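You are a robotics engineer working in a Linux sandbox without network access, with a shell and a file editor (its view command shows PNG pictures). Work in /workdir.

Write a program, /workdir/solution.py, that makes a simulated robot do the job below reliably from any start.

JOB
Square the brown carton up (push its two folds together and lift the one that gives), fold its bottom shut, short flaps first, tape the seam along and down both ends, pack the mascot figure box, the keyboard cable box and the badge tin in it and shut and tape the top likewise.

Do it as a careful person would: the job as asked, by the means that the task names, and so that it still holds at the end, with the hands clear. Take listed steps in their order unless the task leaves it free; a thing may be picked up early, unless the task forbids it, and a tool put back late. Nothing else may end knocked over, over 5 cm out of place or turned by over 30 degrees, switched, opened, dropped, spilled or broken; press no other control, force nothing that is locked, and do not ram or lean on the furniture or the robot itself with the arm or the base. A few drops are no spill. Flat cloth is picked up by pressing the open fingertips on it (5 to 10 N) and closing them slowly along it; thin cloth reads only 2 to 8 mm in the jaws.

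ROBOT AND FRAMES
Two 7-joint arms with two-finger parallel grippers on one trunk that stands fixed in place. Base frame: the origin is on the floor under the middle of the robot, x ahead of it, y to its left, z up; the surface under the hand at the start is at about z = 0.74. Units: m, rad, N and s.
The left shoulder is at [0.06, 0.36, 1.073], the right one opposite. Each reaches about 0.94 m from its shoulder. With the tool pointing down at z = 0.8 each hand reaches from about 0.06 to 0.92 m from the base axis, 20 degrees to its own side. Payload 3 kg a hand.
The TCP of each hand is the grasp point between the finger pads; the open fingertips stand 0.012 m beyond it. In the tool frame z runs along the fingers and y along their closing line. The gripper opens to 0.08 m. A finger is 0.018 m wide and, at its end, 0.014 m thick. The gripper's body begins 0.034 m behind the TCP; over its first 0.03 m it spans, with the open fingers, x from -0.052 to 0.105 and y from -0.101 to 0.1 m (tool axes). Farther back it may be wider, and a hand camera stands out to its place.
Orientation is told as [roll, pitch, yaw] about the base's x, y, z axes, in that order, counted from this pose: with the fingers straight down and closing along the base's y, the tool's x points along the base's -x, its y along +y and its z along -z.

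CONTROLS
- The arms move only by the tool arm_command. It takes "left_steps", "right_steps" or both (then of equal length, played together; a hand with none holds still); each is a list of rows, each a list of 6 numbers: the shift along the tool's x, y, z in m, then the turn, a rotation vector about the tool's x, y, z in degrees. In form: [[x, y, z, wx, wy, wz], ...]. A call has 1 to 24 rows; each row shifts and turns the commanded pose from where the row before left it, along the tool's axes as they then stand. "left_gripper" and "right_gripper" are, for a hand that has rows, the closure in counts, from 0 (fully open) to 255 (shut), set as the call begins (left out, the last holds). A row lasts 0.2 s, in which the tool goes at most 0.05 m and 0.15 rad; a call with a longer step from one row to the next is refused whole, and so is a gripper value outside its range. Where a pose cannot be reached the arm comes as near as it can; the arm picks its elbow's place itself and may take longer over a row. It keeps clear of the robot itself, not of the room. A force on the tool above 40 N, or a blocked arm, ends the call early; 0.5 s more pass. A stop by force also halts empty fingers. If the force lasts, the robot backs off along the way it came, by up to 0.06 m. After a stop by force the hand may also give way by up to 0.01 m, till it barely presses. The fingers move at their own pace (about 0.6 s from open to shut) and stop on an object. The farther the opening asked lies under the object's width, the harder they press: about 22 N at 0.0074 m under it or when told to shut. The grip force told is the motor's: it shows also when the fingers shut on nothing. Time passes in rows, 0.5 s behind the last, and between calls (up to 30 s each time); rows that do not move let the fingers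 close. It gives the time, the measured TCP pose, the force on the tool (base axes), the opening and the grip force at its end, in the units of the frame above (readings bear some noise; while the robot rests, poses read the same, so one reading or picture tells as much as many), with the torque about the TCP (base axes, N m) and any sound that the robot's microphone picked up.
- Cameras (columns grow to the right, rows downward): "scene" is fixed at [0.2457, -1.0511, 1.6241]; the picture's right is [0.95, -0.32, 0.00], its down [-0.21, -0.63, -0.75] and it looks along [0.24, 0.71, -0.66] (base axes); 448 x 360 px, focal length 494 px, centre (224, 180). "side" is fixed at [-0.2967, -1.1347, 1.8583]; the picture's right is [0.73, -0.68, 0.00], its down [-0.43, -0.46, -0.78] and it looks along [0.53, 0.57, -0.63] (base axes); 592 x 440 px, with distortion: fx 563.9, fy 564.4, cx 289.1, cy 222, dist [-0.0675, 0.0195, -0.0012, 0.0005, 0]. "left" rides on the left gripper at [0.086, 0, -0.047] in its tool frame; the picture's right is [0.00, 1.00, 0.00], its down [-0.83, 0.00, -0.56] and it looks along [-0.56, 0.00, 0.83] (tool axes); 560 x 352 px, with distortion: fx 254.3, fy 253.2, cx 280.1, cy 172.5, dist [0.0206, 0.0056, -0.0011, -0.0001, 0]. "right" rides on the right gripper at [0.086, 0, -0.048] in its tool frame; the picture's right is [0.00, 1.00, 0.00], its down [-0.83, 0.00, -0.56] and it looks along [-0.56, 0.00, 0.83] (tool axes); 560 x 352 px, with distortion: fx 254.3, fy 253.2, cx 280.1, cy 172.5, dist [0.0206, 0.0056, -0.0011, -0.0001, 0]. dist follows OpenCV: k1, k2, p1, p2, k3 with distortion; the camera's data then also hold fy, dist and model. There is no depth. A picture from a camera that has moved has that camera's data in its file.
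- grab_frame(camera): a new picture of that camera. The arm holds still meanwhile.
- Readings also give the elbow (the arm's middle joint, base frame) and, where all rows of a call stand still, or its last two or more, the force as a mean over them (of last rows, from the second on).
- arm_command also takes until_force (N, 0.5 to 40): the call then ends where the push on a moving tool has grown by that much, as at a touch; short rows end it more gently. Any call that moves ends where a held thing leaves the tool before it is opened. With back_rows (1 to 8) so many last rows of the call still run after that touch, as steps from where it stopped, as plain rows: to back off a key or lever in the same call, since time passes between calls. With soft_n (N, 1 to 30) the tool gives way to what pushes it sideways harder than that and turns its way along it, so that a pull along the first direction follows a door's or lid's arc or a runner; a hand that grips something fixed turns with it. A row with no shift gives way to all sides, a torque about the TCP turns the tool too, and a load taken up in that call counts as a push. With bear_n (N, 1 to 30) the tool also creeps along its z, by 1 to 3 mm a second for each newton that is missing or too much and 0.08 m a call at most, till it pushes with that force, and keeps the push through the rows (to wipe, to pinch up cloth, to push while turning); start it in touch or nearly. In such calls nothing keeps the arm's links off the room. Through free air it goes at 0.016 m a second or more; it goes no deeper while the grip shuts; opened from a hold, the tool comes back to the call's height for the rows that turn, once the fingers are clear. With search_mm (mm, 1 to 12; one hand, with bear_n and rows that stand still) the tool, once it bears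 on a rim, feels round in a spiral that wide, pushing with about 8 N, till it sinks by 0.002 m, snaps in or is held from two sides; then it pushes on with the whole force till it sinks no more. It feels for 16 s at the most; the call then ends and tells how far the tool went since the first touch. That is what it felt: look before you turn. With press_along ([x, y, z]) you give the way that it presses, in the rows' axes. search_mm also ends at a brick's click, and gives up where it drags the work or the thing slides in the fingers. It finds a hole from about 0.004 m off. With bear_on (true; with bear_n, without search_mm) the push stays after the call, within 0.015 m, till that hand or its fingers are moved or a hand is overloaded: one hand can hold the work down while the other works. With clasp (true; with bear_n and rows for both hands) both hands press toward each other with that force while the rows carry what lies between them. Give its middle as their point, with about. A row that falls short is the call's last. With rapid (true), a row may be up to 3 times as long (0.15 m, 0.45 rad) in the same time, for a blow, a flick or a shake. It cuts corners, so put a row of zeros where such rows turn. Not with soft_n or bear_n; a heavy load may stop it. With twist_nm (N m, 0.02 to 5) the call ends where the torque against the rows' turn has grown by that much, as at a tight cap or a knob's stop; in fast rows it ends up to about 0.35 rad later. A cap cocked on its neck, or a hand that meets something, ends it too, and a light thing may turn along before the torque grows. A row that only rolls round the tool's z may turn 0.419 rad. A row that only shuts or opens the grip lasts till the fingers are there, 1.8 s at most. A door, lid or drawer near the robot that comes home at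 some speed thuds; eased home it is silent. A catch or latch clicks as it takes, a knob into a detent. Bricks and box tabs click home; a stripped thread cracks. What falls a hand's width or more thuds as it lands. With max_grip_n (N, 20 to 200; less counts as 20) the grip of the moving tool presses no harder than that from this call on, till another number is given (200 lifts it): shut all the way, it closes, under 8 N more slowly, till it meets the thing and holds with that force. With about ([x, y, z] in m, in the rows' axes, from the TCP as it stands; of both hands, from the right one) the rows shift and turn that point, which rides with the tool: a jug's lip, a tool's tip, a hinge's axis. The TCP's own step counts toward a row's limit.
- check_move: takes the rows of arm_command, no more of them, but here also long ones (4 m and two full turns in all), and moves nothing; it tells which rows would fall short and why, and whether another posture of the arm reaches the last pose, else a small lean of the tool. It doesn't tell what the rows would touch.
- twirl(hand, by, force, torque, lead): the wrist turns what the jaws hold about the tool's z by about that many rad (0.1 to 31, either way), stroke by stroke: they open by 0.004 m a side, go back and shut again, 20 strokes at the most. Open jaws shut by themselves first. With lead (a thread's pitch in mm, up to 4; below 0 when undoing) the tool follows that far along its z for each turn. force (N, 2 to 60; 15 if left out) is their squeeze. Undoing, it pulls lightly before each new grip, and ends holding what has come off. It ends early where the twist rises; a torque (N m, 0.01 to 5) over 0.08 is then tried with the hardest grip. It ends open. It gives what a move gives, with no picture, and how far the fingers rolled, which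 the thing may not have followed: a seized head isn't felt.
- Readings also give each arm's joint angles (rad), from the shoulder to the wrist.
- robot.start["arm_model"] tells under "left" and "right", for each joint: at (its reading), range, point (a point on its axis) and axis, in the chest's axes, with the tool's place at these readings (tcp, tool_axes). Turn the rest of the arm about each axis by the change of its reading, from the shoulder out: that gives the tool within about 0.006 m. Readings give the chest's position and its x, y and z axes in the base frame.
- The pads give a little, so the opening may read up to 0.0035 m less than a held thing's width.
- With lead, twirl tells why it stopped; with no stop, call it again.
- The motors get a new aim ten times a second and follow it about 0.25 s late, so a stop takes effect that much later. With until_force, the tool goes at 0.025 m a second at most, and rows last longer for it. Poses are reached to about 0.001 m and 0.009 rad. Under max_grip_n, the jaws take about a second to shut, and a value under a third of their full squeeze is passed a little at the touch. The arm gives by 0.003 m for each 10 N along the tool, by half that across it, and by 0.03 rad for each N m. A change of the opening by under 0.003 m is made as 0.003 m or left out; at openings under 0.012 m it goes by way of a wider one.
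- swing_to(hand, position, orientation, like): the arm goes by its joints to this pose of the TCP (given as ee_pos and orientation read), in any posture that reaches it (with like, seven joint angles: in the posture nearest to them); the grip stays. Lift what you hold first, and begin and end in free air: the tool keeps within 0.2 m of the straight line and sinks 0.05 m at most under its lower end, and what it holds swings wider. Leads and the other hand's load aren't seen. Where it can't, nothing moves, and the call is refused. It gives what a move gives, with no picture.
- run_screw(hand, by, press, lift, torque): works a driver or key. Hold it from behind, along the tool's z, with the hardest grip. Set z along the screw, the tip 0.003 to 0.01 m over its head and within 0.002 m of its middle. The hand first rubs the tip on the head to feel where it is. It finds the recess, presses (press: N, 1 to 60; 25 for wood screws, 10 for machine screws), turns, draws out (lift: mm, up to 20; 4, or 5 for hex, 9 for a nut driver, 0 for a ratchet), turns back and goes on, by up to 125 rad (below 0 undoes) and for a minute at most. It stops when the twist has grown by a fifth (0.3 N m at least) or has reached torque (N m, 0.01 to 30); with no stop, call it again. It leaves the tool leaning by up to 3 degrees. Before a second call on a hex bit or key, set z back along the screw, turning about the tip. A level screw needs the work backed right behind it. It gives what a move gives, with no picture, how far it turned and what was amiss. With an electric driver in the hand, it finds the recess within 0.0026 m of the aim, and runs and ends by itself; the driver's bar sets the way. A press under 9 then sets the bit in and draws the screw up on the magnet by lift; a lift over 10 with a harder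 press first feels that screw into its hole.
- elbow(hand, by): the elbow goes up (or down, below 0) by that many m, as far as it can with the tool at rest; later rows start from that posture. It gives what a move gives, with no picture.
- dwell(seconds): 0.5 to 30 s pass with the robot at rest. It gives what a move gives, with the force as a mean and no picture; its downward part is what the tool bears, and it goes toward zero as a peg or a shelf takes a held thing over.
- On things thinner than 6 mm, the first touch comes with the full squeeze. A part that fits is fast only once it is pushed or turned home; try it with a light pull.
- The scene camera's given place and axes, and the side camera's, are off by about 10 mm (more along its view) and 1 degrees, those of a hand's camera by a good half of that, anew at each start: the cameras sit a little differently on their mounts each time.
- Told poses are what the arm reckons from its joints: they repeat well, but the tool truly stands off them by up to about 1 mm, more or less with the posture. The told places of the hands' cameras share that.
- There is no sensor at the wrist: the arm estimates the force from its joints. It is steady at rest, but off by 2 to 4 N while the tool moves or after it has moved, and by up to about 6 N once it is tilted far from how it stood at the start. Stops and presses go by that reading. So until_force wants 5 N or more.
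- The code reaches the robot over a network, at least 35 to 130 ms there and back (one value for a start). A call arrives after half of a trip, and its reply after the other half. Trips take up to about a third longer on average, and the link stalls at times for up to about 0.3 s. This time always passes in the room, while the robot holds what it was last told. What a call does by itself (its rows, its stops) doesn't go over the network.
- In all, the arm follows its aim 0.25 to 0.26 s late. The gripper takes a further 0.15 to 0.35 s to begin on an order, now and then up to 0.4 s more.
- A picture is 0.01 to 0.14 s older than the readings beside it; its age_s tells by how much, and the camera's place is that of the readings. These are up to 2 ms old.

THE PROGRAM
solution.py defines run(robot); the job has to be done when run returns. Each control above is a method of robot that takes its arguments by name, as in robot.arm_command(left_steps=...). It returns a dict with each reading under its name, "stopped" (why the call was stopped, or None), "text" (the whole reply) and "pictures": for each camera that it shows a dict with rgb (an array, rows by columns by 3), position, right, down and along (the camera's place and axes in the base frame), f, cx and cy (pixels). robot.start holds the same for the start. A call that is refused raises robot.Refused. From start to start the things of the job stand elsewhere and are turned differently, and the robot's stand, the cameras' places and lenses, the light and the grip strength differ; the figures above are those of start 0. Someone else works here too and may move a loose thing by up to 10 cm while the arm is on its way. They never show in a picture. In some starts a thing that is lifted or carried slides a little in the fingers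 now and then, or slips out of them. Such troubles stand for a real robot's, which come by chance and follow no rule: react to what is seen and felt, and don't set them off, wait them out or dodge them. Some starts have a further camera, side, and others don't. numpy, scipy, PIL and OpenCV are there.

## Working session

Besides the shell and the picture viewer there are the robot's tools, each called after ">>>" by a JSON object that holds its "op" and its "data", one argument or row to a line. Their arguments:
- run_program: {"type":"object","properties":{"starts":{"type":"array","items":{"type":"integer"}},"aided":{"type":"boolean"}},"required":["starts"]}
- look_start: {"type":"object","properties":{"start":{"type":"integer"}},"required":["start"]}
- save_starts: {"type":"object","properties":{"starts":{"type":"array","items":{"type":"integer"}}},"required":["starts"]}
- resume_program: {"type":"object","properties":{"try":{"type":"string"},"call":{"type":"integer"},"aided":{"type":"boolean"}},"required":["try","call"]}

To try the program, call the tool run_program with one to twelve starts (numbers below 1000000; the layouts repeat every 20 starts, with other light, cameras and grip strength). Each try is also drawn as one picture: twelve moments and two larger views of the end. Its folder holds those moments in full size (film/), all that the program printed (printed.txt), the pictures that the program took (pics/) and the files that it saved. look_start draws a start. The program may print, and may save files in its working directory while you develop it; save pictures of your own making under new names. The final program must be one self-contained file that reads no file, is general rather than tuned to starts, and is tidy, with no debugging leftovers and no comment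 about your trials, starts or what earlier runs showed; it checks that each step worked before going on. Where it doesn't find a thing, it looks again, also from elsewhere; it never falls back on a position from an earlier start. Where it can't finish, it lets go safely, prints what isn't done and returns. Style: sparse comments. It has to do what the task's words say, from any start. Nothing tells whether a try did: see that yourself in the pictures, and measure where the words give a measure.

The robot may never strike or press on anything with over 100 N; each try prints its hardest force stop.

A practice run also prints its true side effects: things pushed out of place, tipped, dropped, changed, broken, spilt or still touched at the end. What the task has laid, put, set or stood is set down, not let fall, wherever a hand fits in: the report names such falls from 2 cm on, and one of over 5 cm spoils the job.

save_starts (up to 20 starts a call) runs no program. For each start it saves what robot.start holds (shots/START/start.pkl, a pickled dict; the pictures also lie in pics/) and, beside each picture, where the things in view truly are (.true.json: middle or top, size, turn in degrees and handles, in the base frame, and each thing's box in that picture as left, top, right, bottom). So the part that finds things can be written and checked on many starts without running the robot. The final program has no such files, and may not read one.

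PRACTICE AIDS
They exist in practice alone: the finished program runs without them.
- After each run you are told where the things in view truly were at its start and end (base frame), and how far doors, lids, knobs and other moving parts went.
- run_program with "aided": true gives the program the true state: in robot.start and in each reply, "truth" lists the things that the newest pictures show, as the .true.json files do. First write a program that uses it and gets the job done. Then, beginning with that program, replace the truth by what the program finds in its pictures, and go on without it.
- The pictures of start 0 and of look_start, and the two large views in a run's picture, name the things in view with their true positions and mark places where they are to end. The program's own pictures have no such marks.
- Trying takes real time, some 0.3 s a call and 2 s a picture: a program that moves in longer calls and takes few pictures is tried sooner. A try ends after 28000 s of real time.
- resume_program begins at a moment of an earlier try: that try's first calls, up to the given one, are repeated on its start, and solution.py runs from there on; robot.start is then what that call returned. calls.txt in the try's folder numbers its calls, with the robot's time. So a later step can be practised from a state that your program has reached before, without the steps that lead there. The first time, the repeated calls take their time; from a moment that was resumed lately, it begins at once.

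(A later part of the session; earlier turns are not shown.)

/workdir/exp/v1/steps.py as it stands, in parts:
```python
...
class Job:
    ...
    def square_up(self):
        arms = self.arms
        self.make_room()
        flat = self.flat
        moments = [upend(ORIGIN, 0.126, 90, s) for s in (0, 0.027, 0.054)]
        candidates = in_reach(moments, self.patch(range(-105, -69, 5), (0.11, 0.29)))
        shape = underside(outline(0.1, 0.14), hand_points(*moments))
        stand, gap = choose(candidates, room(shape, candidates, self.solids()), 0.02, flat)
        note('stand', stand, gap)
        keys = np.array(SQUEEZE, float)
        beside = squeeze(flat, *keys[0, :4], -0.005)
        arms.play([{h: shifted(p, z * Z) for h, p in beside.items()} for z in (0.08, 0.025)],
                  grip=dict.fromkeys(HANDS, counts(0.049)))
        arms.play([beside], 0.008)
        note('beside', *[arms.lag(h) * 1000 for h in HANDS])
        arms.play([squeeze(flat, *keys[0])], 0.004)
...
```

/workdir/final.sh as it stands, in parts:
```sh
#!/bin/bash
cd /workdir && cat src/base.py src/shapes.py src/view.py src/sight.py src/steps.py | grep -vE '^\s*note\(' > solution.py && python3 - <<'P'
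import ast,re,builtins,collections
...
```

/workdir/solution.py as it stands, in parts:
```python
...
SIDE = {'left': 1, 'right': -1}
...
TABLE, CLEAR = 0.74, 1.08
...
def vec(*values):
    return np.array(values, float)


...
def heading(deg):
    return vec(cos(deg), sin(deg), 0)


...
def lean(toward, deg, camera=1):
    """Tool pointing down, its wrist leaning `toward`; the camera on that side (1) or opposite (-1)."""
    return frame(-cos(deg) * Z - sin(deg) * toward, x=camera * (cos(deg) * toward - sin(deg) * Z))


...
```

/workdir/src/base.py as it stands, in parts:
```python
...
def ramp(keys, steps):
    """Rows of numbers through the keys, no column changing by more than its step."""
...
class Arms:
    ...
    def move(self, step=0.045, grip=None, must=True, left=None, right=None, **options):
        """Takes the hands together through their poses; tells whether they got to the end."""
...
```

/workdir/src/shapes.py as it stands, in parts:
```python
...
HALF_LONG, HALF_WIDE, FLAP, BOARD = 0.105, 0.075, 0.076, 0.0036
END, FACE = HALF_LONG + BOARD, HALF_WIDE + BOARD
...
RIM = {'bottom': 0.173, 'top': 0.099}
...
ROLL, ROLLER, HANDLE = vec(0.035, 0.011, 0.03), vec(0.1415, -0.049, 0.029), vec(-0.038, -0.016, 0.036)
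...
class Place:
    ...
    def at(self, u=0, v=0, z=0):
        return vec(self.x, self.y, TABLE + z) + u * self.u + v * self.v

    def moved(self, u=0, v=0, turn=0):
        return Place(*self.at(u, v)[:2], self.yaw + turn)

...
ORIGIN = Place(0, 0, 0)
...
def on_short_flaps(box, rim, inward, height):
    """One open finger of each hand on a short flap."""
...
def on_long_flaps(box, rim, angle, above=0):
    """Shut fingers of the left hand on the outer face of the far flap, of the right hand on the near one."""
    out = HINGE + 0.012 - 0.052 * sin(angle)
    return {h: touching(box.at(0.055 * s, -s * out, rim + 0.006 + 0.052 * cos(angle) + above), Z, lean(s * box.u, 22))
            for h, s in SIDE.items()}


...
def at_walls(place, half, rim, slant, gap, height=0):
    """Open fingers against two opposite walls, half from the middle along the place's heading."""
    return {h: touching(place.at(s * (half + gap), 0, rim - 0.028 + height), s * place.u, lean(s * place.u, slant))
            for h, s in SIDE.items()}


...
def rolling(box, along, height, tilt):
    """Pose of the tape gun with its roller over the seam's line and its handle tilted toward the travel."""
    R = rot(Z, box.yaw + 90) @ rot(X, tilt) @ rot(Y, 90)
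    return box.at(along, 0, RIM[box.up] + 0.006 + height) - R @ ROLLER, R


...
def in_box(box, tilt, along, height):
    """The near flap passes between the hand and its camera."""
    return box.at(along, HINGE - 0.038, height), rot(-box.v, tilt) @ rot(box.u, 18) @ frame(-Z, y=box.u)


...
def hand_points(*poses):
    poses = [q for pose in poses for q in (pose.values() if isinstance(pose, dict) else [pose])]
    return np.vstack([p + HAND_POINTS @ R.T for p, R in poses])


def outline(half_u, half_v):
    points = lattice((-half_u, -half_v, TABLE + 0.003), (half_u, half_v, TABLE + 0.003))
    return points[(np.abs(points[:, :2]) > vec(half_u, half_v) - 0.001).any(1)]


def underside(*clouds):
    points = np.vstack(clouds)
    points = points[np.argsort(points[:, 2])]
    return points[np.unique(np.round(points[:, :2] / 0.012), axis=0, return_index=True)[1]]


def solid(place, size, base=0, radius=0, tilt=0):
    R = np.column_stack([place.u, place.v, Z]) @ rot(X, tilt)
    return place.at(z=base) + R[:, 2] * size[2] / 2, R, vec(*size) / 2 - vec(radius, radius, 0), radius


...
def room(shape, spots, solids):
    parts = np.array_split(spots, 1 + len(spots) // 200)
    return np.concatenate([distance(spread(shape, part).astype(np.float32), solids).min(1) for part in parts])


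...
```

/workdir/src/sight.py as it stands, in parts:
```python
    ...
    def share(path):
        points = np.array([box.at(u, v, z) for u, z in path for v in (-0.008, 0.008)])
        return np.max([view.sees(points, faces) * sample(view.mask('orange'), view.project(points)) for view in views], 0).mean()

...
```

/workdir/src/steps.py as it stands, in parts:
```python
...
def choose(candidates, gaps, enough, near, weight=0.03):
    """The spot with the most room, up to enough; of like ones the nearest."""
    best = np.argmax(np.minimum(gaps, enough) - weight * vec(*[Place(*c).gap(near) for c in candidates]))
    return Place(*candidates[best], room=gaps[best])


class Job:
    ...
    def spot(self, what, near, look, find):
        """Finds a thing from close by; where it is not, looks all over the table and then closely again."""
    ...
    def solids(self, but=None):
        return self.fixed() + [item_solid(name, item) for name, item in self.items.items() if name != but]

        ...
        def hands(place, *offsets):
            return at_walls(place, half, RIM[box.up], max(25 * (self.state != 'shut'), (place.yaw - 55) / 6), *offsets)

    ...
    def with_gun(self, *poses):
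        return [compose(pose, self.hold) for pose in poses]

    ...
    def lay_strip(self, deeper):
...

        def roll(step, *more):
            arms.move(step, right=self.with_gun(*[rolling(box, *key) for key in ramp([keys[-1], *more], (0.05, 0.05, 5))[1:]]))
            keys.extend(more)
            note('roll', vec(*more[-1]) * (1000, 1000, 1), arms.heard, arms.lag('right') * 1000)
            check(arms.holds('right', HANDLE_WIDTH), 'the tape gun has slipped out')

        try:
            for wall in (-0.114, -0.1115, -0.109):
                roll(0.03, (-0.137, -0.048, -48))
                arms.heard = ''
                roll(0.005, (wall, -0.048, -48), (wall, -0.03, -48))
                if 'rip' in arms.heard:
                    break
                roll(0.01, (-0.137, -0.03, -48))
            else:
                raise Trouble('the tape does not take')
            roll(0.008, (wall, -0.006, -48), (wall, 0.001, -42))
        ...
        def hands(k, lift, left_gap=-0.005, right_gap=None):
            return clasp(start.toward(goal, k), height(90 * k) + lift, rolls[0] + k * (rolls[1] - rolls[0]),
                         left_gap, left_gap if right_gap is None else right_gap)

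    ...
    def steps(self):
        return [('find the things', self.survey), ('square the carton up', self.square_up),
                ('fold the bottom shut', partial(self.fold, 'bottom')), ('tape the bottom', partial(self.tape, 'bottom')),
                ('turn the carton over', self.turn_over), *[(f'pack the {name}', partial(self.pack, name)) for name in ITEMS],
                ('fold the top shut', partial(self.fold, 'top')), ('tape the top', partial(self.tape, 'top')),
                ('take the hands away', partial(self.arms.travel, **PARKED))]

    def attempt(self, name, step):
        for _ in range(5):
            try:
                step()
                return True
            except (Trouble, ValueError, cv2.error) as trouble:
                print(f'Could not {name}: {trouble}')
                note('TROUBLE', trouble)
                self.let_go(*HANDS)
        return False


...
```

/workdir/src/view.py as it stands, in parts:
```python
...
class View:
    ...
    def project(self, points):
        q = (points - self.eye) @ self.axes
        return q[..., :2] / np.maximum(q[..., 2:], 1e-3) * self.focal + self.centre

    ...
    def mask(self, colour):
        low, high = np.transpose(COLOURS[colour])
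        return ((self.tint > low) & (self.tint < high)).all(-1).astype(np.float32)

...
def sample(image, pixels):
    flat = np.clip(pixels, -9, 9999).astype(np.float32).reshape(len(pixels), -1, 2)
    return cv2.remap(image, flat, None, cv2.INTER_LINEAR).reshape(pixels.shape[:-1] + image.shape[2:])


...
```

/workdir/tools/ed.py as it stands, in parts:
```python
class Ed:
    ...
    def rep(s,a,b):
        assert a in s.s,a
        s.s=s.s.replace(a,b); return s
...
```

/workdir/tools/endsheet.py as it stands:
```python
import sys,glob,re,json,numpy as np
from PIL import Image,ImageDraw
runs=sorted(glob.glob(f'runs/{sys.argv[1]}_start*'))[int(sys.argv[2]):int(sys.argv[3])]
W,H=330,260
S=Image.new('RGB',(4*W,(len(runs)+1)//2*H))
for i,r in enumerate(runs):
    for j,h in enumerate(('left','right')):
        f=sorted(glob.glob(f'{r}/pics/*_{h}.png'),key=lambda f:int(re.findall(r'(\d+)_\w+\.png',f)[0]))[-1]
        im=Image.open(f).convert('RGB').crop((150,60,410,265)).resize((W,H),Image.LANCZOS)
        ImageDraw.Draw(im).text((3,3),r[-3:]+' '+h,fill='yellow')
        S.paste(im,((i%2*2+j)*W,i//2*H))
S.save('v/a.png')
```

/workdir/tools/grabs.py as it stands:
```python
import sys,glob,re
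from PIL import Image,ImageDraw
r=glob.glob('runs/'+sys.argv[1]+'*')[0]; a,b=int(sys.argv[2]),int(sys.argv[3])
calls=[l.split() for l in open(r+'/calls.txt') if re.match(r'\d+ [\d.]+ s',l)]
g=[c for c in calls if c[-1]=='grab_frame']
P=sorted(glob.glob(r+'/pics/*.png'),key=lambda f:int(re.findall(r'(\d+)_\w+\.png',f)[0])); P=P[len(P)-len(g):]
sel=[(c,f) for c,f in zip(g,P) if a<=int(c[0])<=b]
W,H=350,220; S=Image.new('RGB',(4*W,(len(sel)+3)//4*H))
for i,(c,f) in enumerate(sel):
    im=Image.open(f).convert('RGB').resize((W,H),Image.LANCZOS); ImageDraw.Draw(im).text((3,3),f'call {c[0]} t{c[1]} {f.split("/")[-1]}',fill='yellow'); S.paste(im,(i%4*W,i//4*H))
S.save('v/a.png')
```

View /workdir/v/b.png

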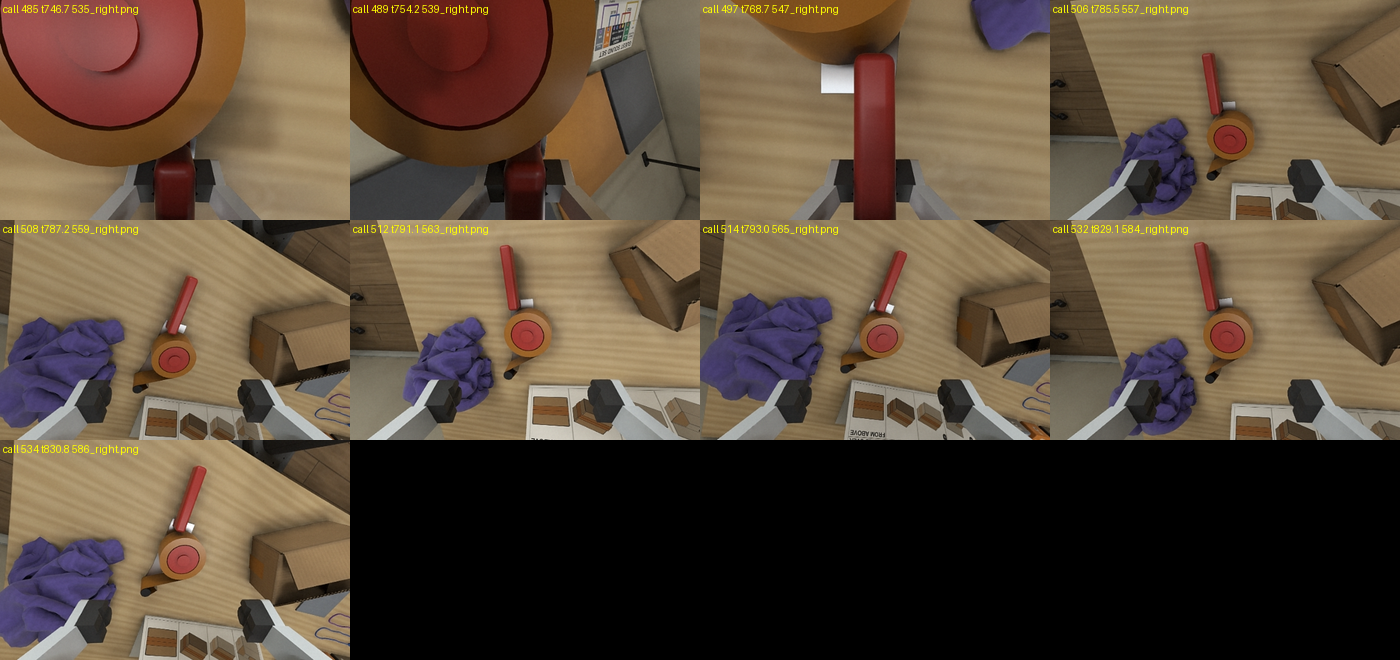

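View /workdir/v/a.png

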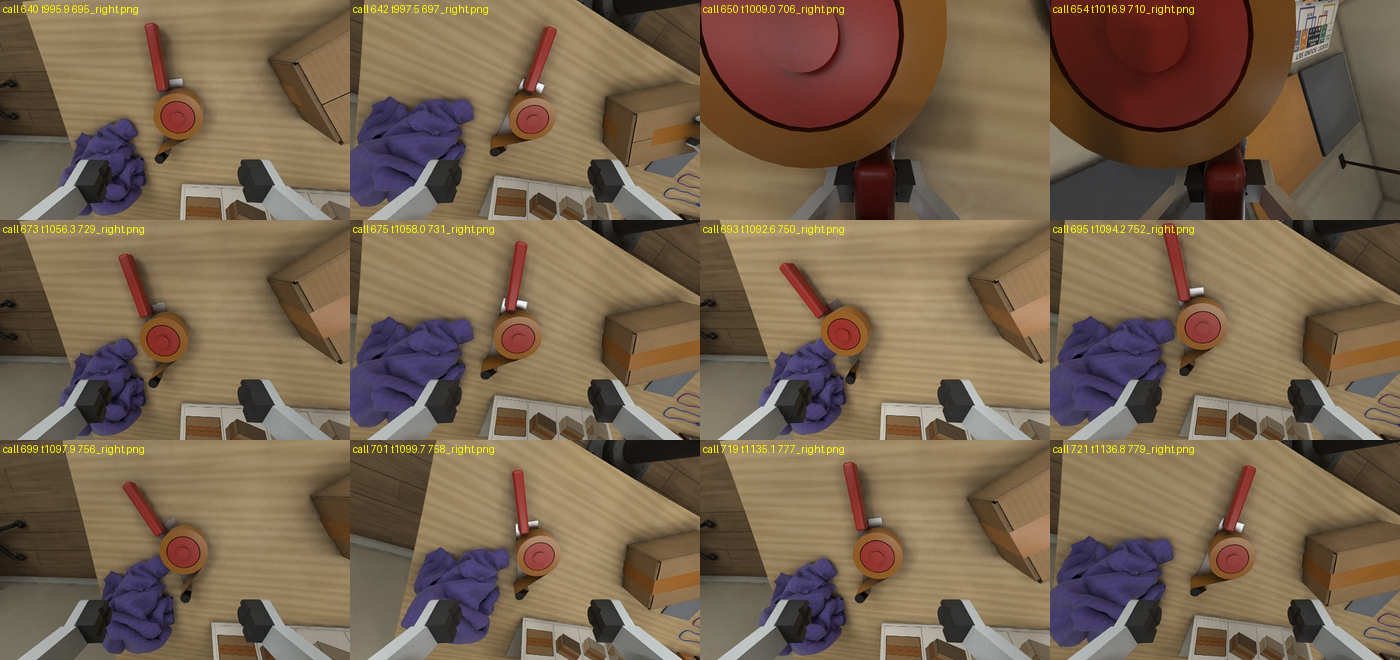

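```bash
cd /workdir; python3 - <<'E'
import sys; sys.path.insert(0,'tools')
from ed import Ed
with Ed('src/steps.py') as e:
    e.rep("""        def roll(step, *more):
            arms.move(step, right=self.with_gun(*[rolling(box, *key) for key in ramp([keys[-1], *more], (0.05, 0.05, 5))[1:]]))
""","""        def roll(step, *more, **options):
            path = [rolling(box, *key) for key in ramp([keys[-1], *more], (0.05, 0.05, 5))[1:]]
            arms.move(step, right=self.with_gun(*path), **options)
""")
    e.rep("roll(0.03, (-0.137, -0.048, -48))","roll(0.03, (-0.137, -0.048, -48), until_force=15)")
    e.rep("print(f'Could not {name}: {trouble}')","print(f'An attempt to {name} failed: {trouble}')")
E
awk 'length>128 {print FILENAME": "$0}' src/base.py src/shapes.py src/view.py src/sight.py src/steps.py
```

```text
src/shapes.py:     return [solid(gun.moved(-0.088, -0.016), (0.13, 0.02, 0.044)), solid(gun.moved(*ROLL[:2]), (0.108, 0.108, 0.055), radius=0.054),
src/view.py:         half, out = np.cross(Z, side) * (END - 0.002 if long else HALF_WIDE - 0.002), FLAP * (cos(angle) * Z - sin(angle) * side)
src/view.py:     """Moves the model that build makes of its numbers onto the pictures' edges; gives the numbers and the share that matches."""
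src/view.py:             off = np.concatenate([[]] + [((view.project(points[k]) - edges) * normals).sum(1) for view, k, normals, edges in matches])
src/sight.py:         return np.max([view.sees(points, faces) * sample(view.mask('orange'), view.project(points)) for view in views], 0).mean()
src/sight.py:     seam, wall = share([(u, top) for u in np.arange(-0.102, 0.01, 0.002)]), share([(-END, top - z) for z in np.arange(0.01, 0.045, 0.002)])
src/steps.py:             poses = {h: viewing(vec(x + shift, s * (y + 0.08) - 0.12, z + shift), vec(tx, s * (ty - 0.04) - 0.12, TABLE), s * yaw)
src/steps.py:                 h: viewing(spot.at(-0.24 * s, 0, 0.27 + higher), spot.at(-0.07 * s), spot.yaw + 90 - 90 * s) for h, s in SIDE.items()})
src/steps.py:                 h: viewing(spot.at(0.23 * s, 0.1 - back - aside, 0.42 + back), spot.at(0.04 * s, 0, 0.1), spot.yaw - 90 - 58 * s)
src/steps.py:             at_walls(ORIGIN, END, rim, 25, 0.01), on_short_flaps(ORIGIN, rim, -0.03, 0.045), on_short_flaps(ORIGIN, rim, 0.022, -0.018),
src/steps.py:         reaching = hand_points(*map(self.best_grasp, self.items)) * vec(1, 1, 0) + TABLE * Z if self.items else ORIGIN.at()[None]
src/steps.py:                        0.02 + leeway([{'left': in_box(ORIGIN, 20, 0.017, 0.25)}, on_long_flaps(ORIGIN, RIM['bottom'], 10, 0.08)], candidates),
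src/steps.py:         stand = choose(candidates, room(underside(outline(0.1, 0.14), hand_points(*moments)), candidates, self.solids()), 0.02, flat)
src/steps.py:         goals = {0: gun_resting(home, -0.006), 90: gun_resting(home.moved(0, 0.04, -6), -0.012, 46), 180: gun_on_roll(home, -0.012)}
src/steps.py:             return arms.move(0.02, right=near, until_force=15, must=False) and arms.move(0.005, right=there, until_force=10, must=False)
src/steps.py:         return [(start + k * (goal - start) + 4 * k * (1 - k) * vec(0, -0.06, 0.04), Rotation.from_rotvec(k * turn).as_matrix() @ R)
src/steps.py:         arms.play([hands(0, 0.006), hands(0, 0.014)] + [hands(k, 0.014 + 0.02 * sin(180 * k)) for k in np.linspace(0.05, 1, 20)], 0.03)
src/steps.py:         arms.move(0.005, must=False, left=[(spot.at(z=top + z), R) for spot, z in ((here, -0.003), (goal, -0.003), (goal, 0.01))])
src/steps.py:                 vec(np.clip(item.x, 0.42, 0.72), item.y, TABLE + 0.27 + 2 * higher), lean(heading(self.grasp_heading(name, item)), -15)))
```

```bash
cd /workdir && ./final.sh >/dev/null && cp solution.py /tmp/before.py && python3 - <<'E'
import sys; sys.path.insert(0,'tools')
from ed import Ed
def brk(e,a,b,n): e.rep(a+' '+b, a+'\n'+' '*n+b)
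with Ed('src/shapes.py') as e:
    brk(e,"(0.13, 0.02, 0.044)),","solid(gun.moved(*ROLL[:2])",12)
with Ed('src/view.py') as e:
    e.rep("half, out = np.cross(Z, side) * (END - 0.002 if long else HALF_WIDE - 0.002), FLAP","half = np.cross(Z, side) * (END - 0.002 if long else HALF_WIDE - 0.002)\n        out = FLAP")
    e.rep('''"""Moves the model that build makes of its numbers onto the pictures' edges; gives the numbers and the share that matches."""''','''"""Fits the model that build makes to the pictures' edges; gives its numbers and the share that matches."""''')
    brk(e,"* normals).sum(1)","for view, k, normals, edges in matches",41)
with Ed('src/sight.py') as e:
    brk(e,"sample(view.mask('orange'), view.project(points))","for view in views], 0).mean()",23)
    e.rep("seam, wall = share([(u, top) for u in np.arange(-0.102, 0.01, 0.002)]), share(","seam = share([(u, top) for u in np.arange(-0.102, 0.01, 0.002)])\n    wall = share(")
with Ed('src/steps.py') as e:
    brk(e,"- 0.12, z + shift),","vec(tx, s * (ty",32)
    brk(e,"spot.yaw + 90 - 90 * s)","for h, s in SIDE.items()})",16)
    brk(e,"0.42 + back),","spot.at(0.04 * s, 0, 0.1)",27)
    brk(e,"at_walls(ORIGIN, END, rim, 25, 0.01),","on_short_flaps(ORIGIN, rim, -0.03",12)
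    e.rep("reaching = hand_points(*map(self.best_grasp, self.items)) * vec(1, 1, 0) + TABLE * Z if self.items else ORIGIN.at()[None]",
          "reaching = (hand_points(*map(self.best_grasp, self.items)) * vec(1, 1, 0) + TABLE * Z\n                    if self.items else ORIGIN.at()[None])")
    brk(e,"in_box(ORIGIN, 20, 0.017, 0.25)},","on_long_flaps(ORIGIN, RIM['bottom']",38)
    e.rep("        stand = choose(candidates, room(underside(outline(0.1, 0.14), hand_points(*moments)), candidates, self.solids()), 0.02, flat)",
          "        shape = underside(outline(0.1, 0.14), hand_points(*moments))\n        stand = choose(candidates, room(shape, candidates, self.solids()), 0.02, flat)")
    brk(e,"-0.012, 46),","180: gun_on_roll",17)
    e.rep("return arms.move(0.02, right=near, until_force=15, must=False) and arms.move(0.005, right=there, until_force=10, must=False)",
          "return (arms.move(0.02, right=near, until_force=15, must=False)\n                    and arms.move(0.005, right=there, until_force=10, must=False))")
    e.rep("""vec(0, -0.06, 0.04), Rotation.from_rotvec(k * turn).as_matrix() @ R)
                for k in""","""vec(0, -0.06, 0.04),
                 Rotation.from_rotvec(k * turn).as_matrix() @ R) for k in""")
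    brk(e,"[hands(0, 0.006), hands(0, 0.014)]","+ [hands(k, 0.014",18)
    brk(e,"left=[(spot.at(z=top + z), R)","for spot, z in ((here, -0.003)",43)
    brk(e,"TABLE + 0.27 + 2 * higher),","lean(heading(self.grasp_heading",16)
E
./final.sh && python3 - <<'E'
import ast,difflib
a,b=(ast.unparse(ast.parse(open(f).read())).splitlines() for f in ('/tmp/before.py','/workdir/solution.py'))
print('\n'.join(l[:170] for l in difflib.unified_diff(a,b,n=0,lineterm='') if l[0] in '+-'))
E
grep -nE "open\(|truth|pickle|json|print\(" solution.py; cp solution.py exp/final_v2.py
```

```text
once only: ['run']
undefined: set()
1676 lines; longest 127
--- 
+++ 
-        half, out = (np.cross(Z, side) * (END - 0.002 if long else HALF_WIDE - 0.002), FLAP * (cos(angle) * Z - sin(angle) * side))
+        half = np.cross(Z, side) * (END - 0.002 if long else HALF_WIDE - 0.002)
+        out = FLAP * (cos(angle) * Z - sin(angle) * side)
-    """Moves the model that build makes of its numbers onto the pictures' edges; gives the numbers and the share that matches."""
+    """Fits the model that build makes to the pictures' edges; gives its numbers and the share that matches."""
-    seam, wall = (share([(u, top) for u in np.arange(-0.102, 0.01, 0.002)]), share([(-END, top - z) for z in np.arange(0.01, 0.045, 0.002)]))
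+    seam = share([(u, top) for u in np.arange(-0.102, 0.01, 0.002)])
+    wall = share([(-END, top - z) for z in np.arange(0.01, 0.045, 0.002)])
-        stand = choose(candidates, room(underside(outline(0.1, 0.14), hand_points(*moments)), candidates, self.solids()), 0.02, flat)
+        shape = underside(outline(0.1, 0.14), hand_points(*moments))
+        stand = choose(candidates, room(shape, candidates, self.solids()), 0.02, flat)
1664:                print(f'An attempt to {name} failed: {trouble}')
1674:            print('Not done:', '; '.join(name for name, _ in steps[k:]))
1676:    print('Done')
```

>>> {"op": "run_program", "data": {
  "starts": [112,113,114,115,116,117,118,119,120,121,122,123],
  "aided": false
}}

```text
start 112: the program ran to its end; ended at 995 s after 625 calls; force stops 0; side effects: none; picture: runs/086_start112/film.png
truly, at the start (base frame, m): brown carton middle [0.419, -0.16, 0.742], turned -94.0 degrees; mascot figure box middle [0.502, 0.095, 0.767], turned -73.0 degrees; brown carton inside top [0.374, -0.157, 0.818], turned -94.0 degrees; keyboard cable box middle [0.409, 0.074, 0.762], turned -77.0 degrees; badge tin middle [0.316, 0.053, 0.761], turned -77.0 degrees; brown carton back top flap middle [0.498, -0.315, 0.751], turned to 0.0 degrees (shut 90.0, open 0.0); brown carton right top flap middle [0.492, -0.345, 0.744], turned to -0.0 degrees (shut 90.0, open 0.0); brown carton back wall middle [0.409, -0.309, 0.751], turned to 178.0 degrees (shut 90.0, open 0.0); brown carton right wall middle [0.407, -0.34, 0.744], turned to 2.0 degrees (shut 90.0, open 0.0); field recorder middle [0.78, 0.185, 0.77], turned -90.0 degrees; brown carton front top flap middle [0.507, -0.165, 0.742], turned to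 0.0 degrees (shut 90.0, open 0.0); brown carton left top flap middle [0.505, -0.135, 0.748], turned to 0.0 degrees (shut 90.0, open 0.0); brown carton left wall middle [0.42, -0.13, 0.748], turned to 2.0 degrees (shut 90.0, open 0.0); blue lead middle [0.634, 0.295, 0.743]; carton leaflet middle [0.778, -0.253, 0.873], turned -73.0 degrees; brown carton back bottom flap middle [0.32, -0.304, 0.751], turned to 0.0 degrees (shut 90.0, open 0.0)
truly, at the end (base frame, m): brown carton middle [0.541, -0.103, 0.792], turned -57.0 degrees; mascot figure box middle [0.476, -0.116, 0.767], turned -148.0 degrees; brown carton inside top [0.476, -0.145, 0.748], turned -57.0 degrees; keyboard cable box middle [0.509, -0.159, 0.763], turned -148.0 degrees; badge tin middle [0.512, -0.125, 0.8], turned -176.0 degrees; red tape gun middle [0.431, -0.527, 0.769], turned 8.0 degrees; purple lead middle [0.555, 0.295, 0.743]; prize board middle [0.409, 0.074, 0.743], turned -77.0 degrees; brown carton right top flap middle [0.513, -0.203, 0.839], turned to 90.0 degrees (shut 90.0, open 0.0); blue lead middle [0.634, 0.295, 0.743]; purple t-shirt middle [0.663, -0.711, 0.784], its own corners (two of the hem, then the upper outer ends) [[0.655, -0.618, 0.743], [0.681, -0.722, 0.742], [0.534, -0.631, 0.752], [0.722, -0.643, 0.741]], the middle of its top edge [0.631, -0.822, 0.745], 12% lying open; brown carton right wall middle [0.533, -0.235, 0.792], turned to 89.8 degrees (shut 90.0, open 0.0); brown carton left top flap middle [0.439, -0.087, 0.839], turned to 90.0 degrees (shut 90.0, open 0.0); brown carton left wall middle [0.418, -0.055, 0.792], turned to 89.8 degrees (shut 90.0, open 0.0); brown carton back top flap middle [0.443, -0.166, 0.843], turned to 90.3 degrees (shut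 90.0, open 0.0); brown carton back wall middle [0.411, -0.186, 0.792], turned to 90.2 degrees (shut 90.0, open 0.0)
truly, parts that move: brown carton back top flap turns from 90 (shut) to 0 (open) degrees: 0 at the start, -0.3 to 90.3 on the way, 90.3 at the end; brown carton right top flap turns from 90 (shut) to 0 (open) degrees: -0 at the start, -1 to 121.6 on the way, 90 at the end; brown carton back wall turns from 90 (shut) to 0 (open) degrees: 178 at the start, 45 to 178 on the way, 90.2 at the end; brown carton right wall turns from 90 (shut) to 0 (open) degrees: 2 at the start, 2 to 135 on the way, 89.8 at the end; brown carton front top flap turns from 90 (shut) to 0 (open) degrees: 0 at the start, -2 to 90.3 on the way, 90.3 at the end; brown carton left top flap turns from 90 (shut) to 0 (open) degrees: 0 at the start, -4.1 to 120.7 on the way, 90 at the end; brown carton left wall turns from 90 (shut) to 0 (open) degrees: 2 at the start, 2 to 135 on the way, 89.8 at the end; brown carton back bottom flap turns from 90 (shut) to 0 (open) degrees: 0 at the start, 0 to 90.3 on the way, 90 at the end
Done

start 113: the program ran to its end; ended at 1006 s after 615 calls; force stops 0; side effects: none; picture: runs/086_start113/film.png
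truly, at the start (base frame, m): brown carton middle [0.551, -0.074, 0.742], turned -97.0 degrees; mascot figure box middle [0.48, 0.305, 0.767], turned 4.0 degrees; brown carton inside top [0.507, -0.069, 0.818], turned -97.0 degrees; keyboard cable box middle [0.481, 0.21, 0.762], turned 0.0 degrees; badge tin middle [0.482, 0.115, 0.761], turned 0.0 degrees; brown carton back wall middle [0.534, -0.223, 0.751], turned to 178.0 degrees (shut 90.0, open 0.0); brown carton back bottom flap middle [0.446, -0.212, 0.751], turned to 0.0 degrees (shut 90.0, open 0.0); brown carton right wall middle [0.531, -0.253, 0.744], turned to 2.0 degrees (shut 90.0, open 0.0); brown carton right bottom flap middle [0.446, -0.243, 0.744], turned to -0.0 degrees (shut 90.0, open 0.0); brown carton back top flap middle [0.622, -0.233, 0.751], turned to 0.0 degrees (shut 90.0, open 0.0); brown carton right top flap middle [0.615, -0.262, 0.744], turned to -0.0 degrees (shut 90.0, open 0.0); brown carton front bottom flap middle [0.463, -0.064, 0.742], turned to 0.0 degrees (shut 90.0, open 0.0); brown carton left wall middle [0.555, -0.044, 0.748], turned to 2.0 degrees (shut 90.0, open 0.0); brown carton left bottom flap middle [0.471, -0.034, 0.748], turned to 0.0 degrees (shut 90.0, open 0.0); red tape gun middle [0.547, -0.426, 0.769], turned 9.0 degrees; brown carton front top flap middle [0.64, -0.084, 0.742], turned to 0.0 degrees (shut 90.0, open 0.0)
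truly, at the end (base frame, m): brown carton middle [0.556, -0.063, 0.792], turned -57.0 degrees; mascot figure box middle [0.492, -0.077, 0.767], turned 33.0 degrees; brown carton inside top [0.492, -0.105, 0.748], turned -57.0 degrees; keyboard cable box middle [0.527, -0.121, 0.763], turned 33.0 degrees; badge tin middle [0.537, -0.095, 0.798], turned -102.0 degrees; prize board middle [0.481, 0.21, 0.743], turned 0.0 degrees; red tape gun middle [0.548, -0.426, 0.769], turned 8.0 degrees; brown carton left top flap middle [0.454, -0.047, 0.839], turned to 90.0 degrees (shut 90.0, open 0.0); brown carton left wall middle [0.433, -0.015, 0.792], turned to 89.9 degrees (shut 90.0, open 0.0); brown carton front top flap middle [0.524, -0.084, 0.843], turned to 90.3 degrees (shut 90.0, open 0.0); purple t-shirt middle [0.763, -0.612, 0.784], its own corners (two of the hem, then the upper outer ends) [[0.755, -0.518, 0.743], [0.781, -0.622, 0.742], [0.634, -0.531, 0.752], [0.822, -0.543, 0.741]], the middle of its top edge [0.731, -0.722, 0.745], 12% lying open; brown carton right top flap middle [0.529, -0.162, 0.839], turned to 90.0 degrees (shut 90.0, open 0.0); purple lead middle [0.655, 0.395, 0.743]; brown carton right wall middle [0.55, -0.194, 0.792], turned to 89.9 degrees (shut 90.0, open 0.0); brown carton back top flap middle [0.459, -0.126, 0.843], turned to 90.3 degrees (shut 90.0, open 0.0); brown carton left bottom flap middle [0.454, -0.047, 0.745], turned to 89.7 degrees (shut 90.0, open 0.0)
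truly, parts that move: brown carton back wall turns from 90 (shut) to 0 (open) degrees: 178 at the start, 45 to 178 on the way, 90.1 at the end; brown carton back bottom flap turns from 90 (shut) to 0 (open) degrees: 0 at the start, 0 to 90.3 on the way, 90 at the end; brown carton right wall turns from 90 (shut) to 0 (open) degrees: 2 at the start, 2 to 135 on the way, 89.9 at the end; brown carton right bottom flap turns from 90 (shut) to 0 (open) degrees: -0 at the start, -0 to 123.4 on the way, 89.7 at the end; brown carton back top flap turns from 90 (shut) to 0 (open) degrees: 0 at the start, -1.2 to 90.3 on the way, 90.3 at the end; brown carton right top flap turns from 90 (shut) to 0 (open) degrees: -0 at the start, -0.6 to 111.9 on the way, 90 at the end; brown carton front bottom flap turns from 90 (shut) to 0 (open) degrees: 0 at the start, -2.1 to 90.3 on the way, 90 at the end; brown carton left wall turns from 90 (shut) to 0 (open) degrees: 2 at the start, 2 to 135 on the way, 89.9 at the end
Done

start 114: the program ran to its end; ended at 1156 s after 688 calls; force stops 3, the hardest at 40 N; side effects: none; picture: runs/086_start114/film.png
truly, at the start (base frame, m): brown carton middle [0.549, -0.143, 0.742], turned -102.0 degrees; mascot figure box middle [0.664, 0.1, 0.767], turned -98.0 degrees; brown carton inside top [0.506, -0.134, 0.818], turned -102.0 degrees; keyboard cable box middle [0.571, 0.12, 0.762], turned -102.0 degrees; badge tin middle [0.478, 0.139, 0.761], turned -102.0 degrees; prize board middle [0.571, 0.12, 0.743], turned -102.0 degrees; brown carton back top flap middle [0.606, -0.308, 0.751], turned to 0.0 degrees (shut 90.0, open 0.0); brown carton right top flap middle [0.596, -0.337, 0.744], turned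 to -0.0 degrees (shut 90.0, open 0.0); brown carton back wall middle [0.519, -0.29, 0.751], turned to 178.0 degrees (shut 90.0, open 0.0); purple lead middle [0.705, 0.345, 0.743]; brown carton front top flap middle [0.636, -0.162, 0.742], turned to 0.0 degrees (shut 90.0, open 0.0); brown carton left top flap middle [0.639, -0.131, 0.748], turned to 0.0 degrees (shut 90.0, open 0.0); brown carton right wall middle [0.512, -0.32, 0.744], turned to 2.0 degrees (shut 90.0, open 0.0); brown carton left wall middle [0.556, -0.114, 0.748], turned to 2.0 degrees (shut 90.0, open 0.0); blue lead middle [0.784, 0.345, 0.743]; red tape gun middle [0.616, -0.475, 0.769], turned 7.0 degrees
truly, at the end (base frame, m): brown carton middle [0.587, -0.094, 0.792], turned -57.0 degrees; mascot figure box middle [0.524, -0.109, 0.767], turned -147.0 degrees; brown carton inside top [0.523, -0.136, 0.748], turned -57.0 degrees; keyboard cable box middle [0.559, -0.155, 0.763], turned -149.0 degrees; badge tin middle [0.558, -0.118, 0.801], turned 160.0 degrees; red tape gun middle [0.615, -0.476, 0.769], turned 6.0 degrees; prize board middle [0.571, 0.119, 0.743], turned -102.0 degrees; brown carton left top flap middle [0.485, -0.079, 0.839], turned to 90.0 degrees (shut 90.0, open 0.0); brown carton left wall middle [0.465, -0.047, 0.792], turned to 89.8 degrees (shut 90.0, open 0.0); brown carton right top flap middle [0.56, -0.194, 0.839], turned to 90.0 degrees (shut 90.0, open 0.0); brown carton right wall middle [0.581, -0.226, 0.792], turned to 89.8 degrees (shut 90.0, open 0.0); brown carton back top flap middle [0.49, -0.157, 0.843], turned to 90.3 degrees (shut 90.0, open 0.0); brown carton back wall middle [0.458, -0.178, 0.792], turned to 90.2 degrees (shut 90.0, open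 0.0)
truly, parts that move: brown carton back top flap turns from 90 (shut) to 0 (open) degrees: 0 at the start, -0.8 to 90.3 on the way, 90.3 at the end; brown carton right top flap turns from 90 (shut) to 0 (open) degrees: -0 at the start, -0.9 to 125.8 on the way, 90 at the end; brown carton back wall turns from 90 (shut) to 0 (open) degrees: 178 at the start, 45 to 178 on the way, 90.2 at the end; brown carton front top flap turns from 90 (shut) to 0 (open) degrees: 0 at the start, -2.1 to 90.3 on the way, 90.3 at the end; brown carton left top flap turns from 90 (shut) to 0 (open) degrees: 0 at the start, -3.7 to 117.7 on the way, 90 at the end; brown carton right wall turns from 90 (shut) to 0 (open) degrees: 2 at the start, 2 to 135 on the way, 89.8 at the end; brown carton left wall turns from 90 (shut) to 0 (open) degrees: 2 at the start, 2 to 135 on the way, 89.8 at the end; brown carton back bottom flap turns from 90 (shut) to 0 (open) degrees: 0 at the start, 0 to 90.3 on the way, 90 at the end
An attempt to pack the mascot figure box failed: the mascot figure box cannot be picked up
Done

start 115: the program ran to its end; ended at 1072 s after 657 calls; force stops 0; side effects: none; picture: runs/086_start115/film.png
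truly, at the start (base frame, m): brown carton middle [0.398, -0.161, 0.742], turned -6.0 degrees; mascot figure box middle [0.406, 0.229, 0.767], turned 11.0 degrees; brown carton inside top [0.393, -0.206, 0.818], turned -6.0 degrees; keyboard cable box middle [0.419, 0.135, 0.762], turned 7.0 degrees; badge tin middle [0.431, 0.04, 0.761], turned 7.0 degrees; purple lead middle [0.555, 0.295, 0.743]; blue lead middle [0.634, 0.295, 0.743]; prize board middle [0.419, 0.135, 0.743], turned 7.0 degrees; brown carton back bottom flap middle [0.538, -0.266, 0.751], turned to 0.0 degrees (shut 90.0, open 0.0); brown carton right bottom flap middle [0.568, -0.265, 0.744], turned to -0.0 degrees (shut 90.0, open 0.0); field recorder middle [0.78, 0.185, 0.77], turned -90.0 degrees; brown carton back wall middle [0.547, -0.178, 0.751], turned to 178.0 degrees (shut 90.0, open 0.0); brown carton front bottom flap middle [0.389, -0.25, 0.742], turned to 0.0 degrees (shut 90.0, open 0.0); red tape gun middle [0.43, -0.49, 0.769], turned -1.0 degrees; brown carton left bottom flap middle [0.359, -0.243, 0.748], turned to 0.0 degrees (shut 90.0, open 0.0); headphone amp middle [0.78, 0.315, 0.777], turned -90.0 degrees
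truly, at the end (base frame, m): brown carton middle [0.543, -0.122, 0.792], turned -57.0 degrees; mascot figure box middle [0.479, -0.135, 0.767], turned 33.0 degrees; brown carton inside top [0.479, -0.164, 0.748], turned -57.0 degrees; keyboard cable box middle [0.514, -0.181, 0.763], turned 30.0 degrees; badge tin middle [0.52, -0.158, 0.798], turned -95.0 degrees; red tape gun middle [0.431, -0.49, 0.769], turned -1.0 degrees; prize board middle [0.419, 0.135, 0.743], turned 8.0 degrees; purple lead middle [0.555, 0.295, 0.743]; brown carton right top flap middle [0.516, -0.222, 0.839], turned to 90.0 degrees (shut 90.0, open 0.0); brown carton right wall middle [0.537, -0.254, 0.792], turned to 89.9 degrees (shut 90.0, open 0.0); purple plug middle [0.534, 0.435, 0.745], turned 0.0 degrees; blue lead middle [0.634, 0.295, 0.743]; purple t-shirt middle [0.663, -0.711, 0.784], its own corners (two of the hem, then the upper outer ends) [[0.655, -0.618, 0.743], [0.681, -0.722, 0.742], [0.534, -0.631, 0.752], [0.722, -0.643, 0.741]], the middle of its top edge [0.631, -0.822, 0.745], 12% lying open; brown carton back top flap middle [0.446, -0.186, 0.843], turned to 90.3 degrees (shut 90.0, open 0.0); purple plug middle [0.576, 0.435, 0.745], turned 0.0 degrees; brown carton back wall middle [0.414, -0.206, 0.792], turned to 90.1 degrees (shut 90.0, open 0.0)
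truly, parts that move: brown carton back bottom flap turns from 90 (shut) to 0 (open) degrees: 0 at the start, -0.1 to 90.3 on the way, 90 at the end; brown carton right bottom flap turns from 90 (shut) to 0 (open) degrees: -0 at the start, -0.1 to 124.6 on the way, 89.7 at the end; brown carton back wall turns from 90 (shut) to 0 (open) degrees: 178 at the start, 45 to 178 on the way, 90.1 at the end; brown carton front bottom flap turns from 90 (shut) to 0 (open) degrees: 0 at the start, -2.1 to 90.3 on the way, 90 at the end; brown carton left bottom flap turns from 90 (shut) to 0 (open) degrees: 0 at the start, 0 to 116.9 on the way, 89.7 at the end; brown carton left wall turns from 90 (shut) to 0 (open) degrees: 2 at the start, 2 to 135 on the way, 89.9 at the end; brown carton back top flap turns from 90 (shut) to 0 (open) degrees: 0 at the start, -0.5 to 90.3 on the way, 90.3 at the end; brown carton front top flap turns from 90 (shut) to 0 (open) degrees: 0 at the start, -2.5 to 90.3 on the way, 90.3 at the end
Done

start 116: the program ran to its end; ended at 1045 s after 639 calls; force stops 0; side effects: none; picture: runs/086_start116/film.png
truly, at the start (base frame, m): brown carton middle [0.485, -0.023, 0.742], turned -76.0 degrees; mascot figure box middle [0.478, 0.212, 0.767], turned 87.0 degrees; brown carton inside top [0.442, -0.034, 0.818], turned -76.0 degrees; keyboard cable box middle [0.572, 0.202, 0.762], turned 84.0 degrees; badge tin middle [0.667, 0.191, 0.761], turned 84.0 degrees; prize board middle [0.572, 0.202, 0.743], turned 84.0 degrees; purple lead middle [0.605, 0.445, 0.743]; blue lead middle [0.684, 0.445, 0.743]; brown carton back top flap middle [0.607, -0.148, 0.751], turned to 0.0 degrees (shut 90.0, open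 0.0); brown carton back wall middle [0.52, -0.169, 0.751], turned to 178.0 degrees (shut 90.0, open 0.0); brown carton right top flap middle [0.61, -0.179, 0.744], turned to -0.0 degrees (shut 90.0, open 0.0); brown carton front top flap middle [0.572, -0.003, 0.742], turned to 0.0 degrees (shut 90.0, open 0.0); brown carton left top flap middle [0.561, 0.026, 0.748], turned to 0.0 degrees (shut 90.0, open 0.0); brown carton left wall middle [0.478, 0.006, 0.748], turned to 2.0 degrees (shut 90.0, open 0.0); brown carton back bottom flap middle [0.434, -0.19, 0.751], turned to 0.0 degrees (shut 90.0, open 0.0); carton leaflet middle [0.842, -0.131, 0.873], turned -77.0 degrees
truly, at the end (base frame, m): brown carton middle [0.52, 0.017, 0.792], turned -57.0 degrees; mascot figure box middle [0.456, 0.004, 0.767], turned 33.0 degrees; brown carton inside top [0.456, -0.025, 0.748], turned -57.0 degrees; keyboard cable box middle [0.489, -0.039, 0.763], turned 33.0 degrees; badge tin middle [0.491, -0.002, 0.801], turned 76.0 degrees; brown carton left top flap middle [0.418, 0.032, 0.839], turned to 90.0 degrees (shut 90.0, open 0.0); brown carton left wall middle [0.397, 0.064, 0.792], turned to 89.9 degrees (shut 90.0, open 0.0); brown carton front top flap middle [0.488, -0.004, 0.843], turned to 90.3 degrees (shut 90.0, open 0.0); red tape gun middle [0.484, -0.361, 0.769], turned 15.0 degrees; prize board middle [0.572, 0.202, 0.743], turned 84.0 degrees; brown carton back top flap middle [0.424, -0.046, 0.843], turned to 90.3 degrees (shut 90.0, open 0.0); purple t-shirt middle [0.713, -0.561, 0.784], its own corners (two of the hem, then the upper outer ends) [[0.705, -0.468, 0.743], [0.731, -0.572, 0.742], [0.584, -0.481, 0.752], [0.772, -0.493, 0.741]],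 the middle of its top edge [0.681, -0.672, 0.745], 12% lying open; brown carton left bottom flap middle [0.418, 0.032, 0.745], turned to 89.7 degrees (shut 90.0, open 0.0); brown carton right top flap middle [0.493, -0.082, 0.839], turned to 90.0 degrees (shut 90.0, open 0.0); brown carton front bottom flap middle [0.488, -0.004, 0.742], turned to 90.0 degrees (shut 90.0, open 0.0); brown carton back wall middle [0.392, -0.067, 0.792], turned to 90.1 degrees (shut 90.0, open 0.0)
truly, parts that move: brown carton back top flap turns from 90 (shut) to 0 (open) degrees: 0 at the start, -1 to 90.3 on the way, 90.3 at the end; brown carton back wall turns from 90 (shut) to 0 (open) degrees: 178 at the start, 45 to 178 on the way, 90.1 at the end; brown carton right top flap turns from 90 (shut) to 0 (open) degrees: -0 at the start, -0.6 to 122.7 on the way, 90 at the end; brown carton front top flap turns from 90 (shut) to 0 (open) degrees: 0 at the start, -2.1 to 90.3 on the way, 90.3 at the end; brown carton left top flap turns from 90 (shut) to 0 (open) degrees: 0 at the start, -3.9 to 120.6 on the way, 90 at the end; brown carton left wall turns from 90 (shut) to 0 (open) degrees: 2 at the start, 2 to 135 on the way, 89.9 at the end; brown carton back bottom flap turns from 90 (shut) to 0 (open) degrees: 0 at the start, 0 to 90.3 on the way, 90 at the end; brown carton right bottom flap turns from 90 (shut) to 0 (open) degrees: -0 at the start, -0 to 119 on the way, 89.7 at the end
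Done

start 117: the program ran to its end; ended at 464 s after 291 calls; force stops 0; side effects: none; picture: runs/086_start117/film.png
truly, at the start (base frame, m): brown carton middle [0.491, -0.141, 0.742], turned -92.0 degrees; mascot figure box middle [0.542, 0.049, 0.767], turned -176.0 degrees; brown carton inside top [0.446, -0.139, 0.818], turned -92.0 degrees; keyboard cable box middle [0.541, 0.144, 0.762], turned -179.0 degrees; badge tin middle [0.54, 0.239, 0.761], turned -179.0 degrees; brown carton back wall middle [0.486, -0.291, 0.751], turned to 178.0 degrees (shut 90.0, open 0.0); brown carton left wall middle [0.492, -0.111, 0.748], turned to 2.0 degrees (shut 90.0, open 0.0); brown carton back bottom flap middle [0.397, -0.288, 0.751], turned to 0.0 degrees (shut 90.0, open 0.0); brown carton front bottom flap middle [0.402, -0.138, 0.742], turned to 0.0 degrees (shut 90.0, open 0.0); brown carton left bottom flap middle [0.407, -0.108, 0.748], turned to 0.0 degrees (shut 90.0, open 0.0); brown carton right wall middle [0.485, -0.321, 0.744], turned to 2.0 degrees (shut 90.0, open 0.0); brown carton back top flap middle [0.575, -0.293, 0.751], turned to 0.0 degrees (shut 90.0, open 0.0); brown carton front top flap middle [0.579, -0.143, 0.742], turned to 0.0 degrees (shut 90.0, open 0.0); brown carton left top flap middle [0.576, -0.113, 0.748], turned to 0.0 degrees (shut 90.0, open 0.0); brown carton right bottom flap middle [0.4, -0.318, 0.744], turned to -0.0 degrees (shut 90.0, open 0.0); brown carton right top flap middle [0.57, -0.323, 0.744], turned to -0.0 degrees (shut 90.0, open 0.0)
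truly, at the end (base frame, m): brown carton middle [0.555, -0.132, 0.866], turned 123.0 degrees; mascot figure box middle [0.541, 0.079, 0.767], turned -171.0 degrees; brown carton inside top [0.491, -0.174, 0.911], turned 123.0 degrees; keyboard cable box middle [0.541, 0.144, 0.762], turned -179.0 degrees; badge tin middle [0.54, 0.239, 0.761], turned -179.0 degrees; brown carton right bottom flap middle [0.453, -0.117, 0.913], turned to 90.0 degrees (shut 90.0, open 0.0); brown carton front bottom flap middle [0.523, -0.153, 0.917], turned to 90.3 degrees (shut 90.0, open 0.0); brown carton back bottom flap middle [0.459, -0.195, 0.917], turned to 90.3 degrees (shut 90.0, open 0.0); brown carton right wall middle [0.432, -0.085, 0.866], turned to 89.9 degrees (shut 90.0, open 0.0); brown carton left bottom flap middle [0.528, -0.232, 0.913], turned to 90.0 degrees (shut 90.0, open 0.0); brown carton back wall middle [0.427, -0.216, 0.866], turned to 90.1 degrees (shut 90.0, open 0.0); brown carton left wall middle [0.549, -0.264, 0.866], turned to 89.9 degrees (shut 90.0, open 0.0); brown carton right top flap middle [0.433, -0.085, 0.782], turned to -0.0 degrees (shut 90.0, open 0.0); red tape gun middle [0.64, -0.58, 0.772], turned 162.0 degrees; purple t-shirt middle [0.771, -0.679, 0.777], its own corners (two of the hem, then the upper outer ends) [[0.771, -0.573, 0.745], [0.786, -0.685, 0.741], [0.631, -0.598, 0.747], [0.841, -0.606, 0.741]], the middle of its top edge [0.728, -0.78, 0.744], 13% lying open; brown carton front top flap middle [0.555, -0.132, 0.778], turned to 0.2 degrees (shut 90.0, open 0.0)
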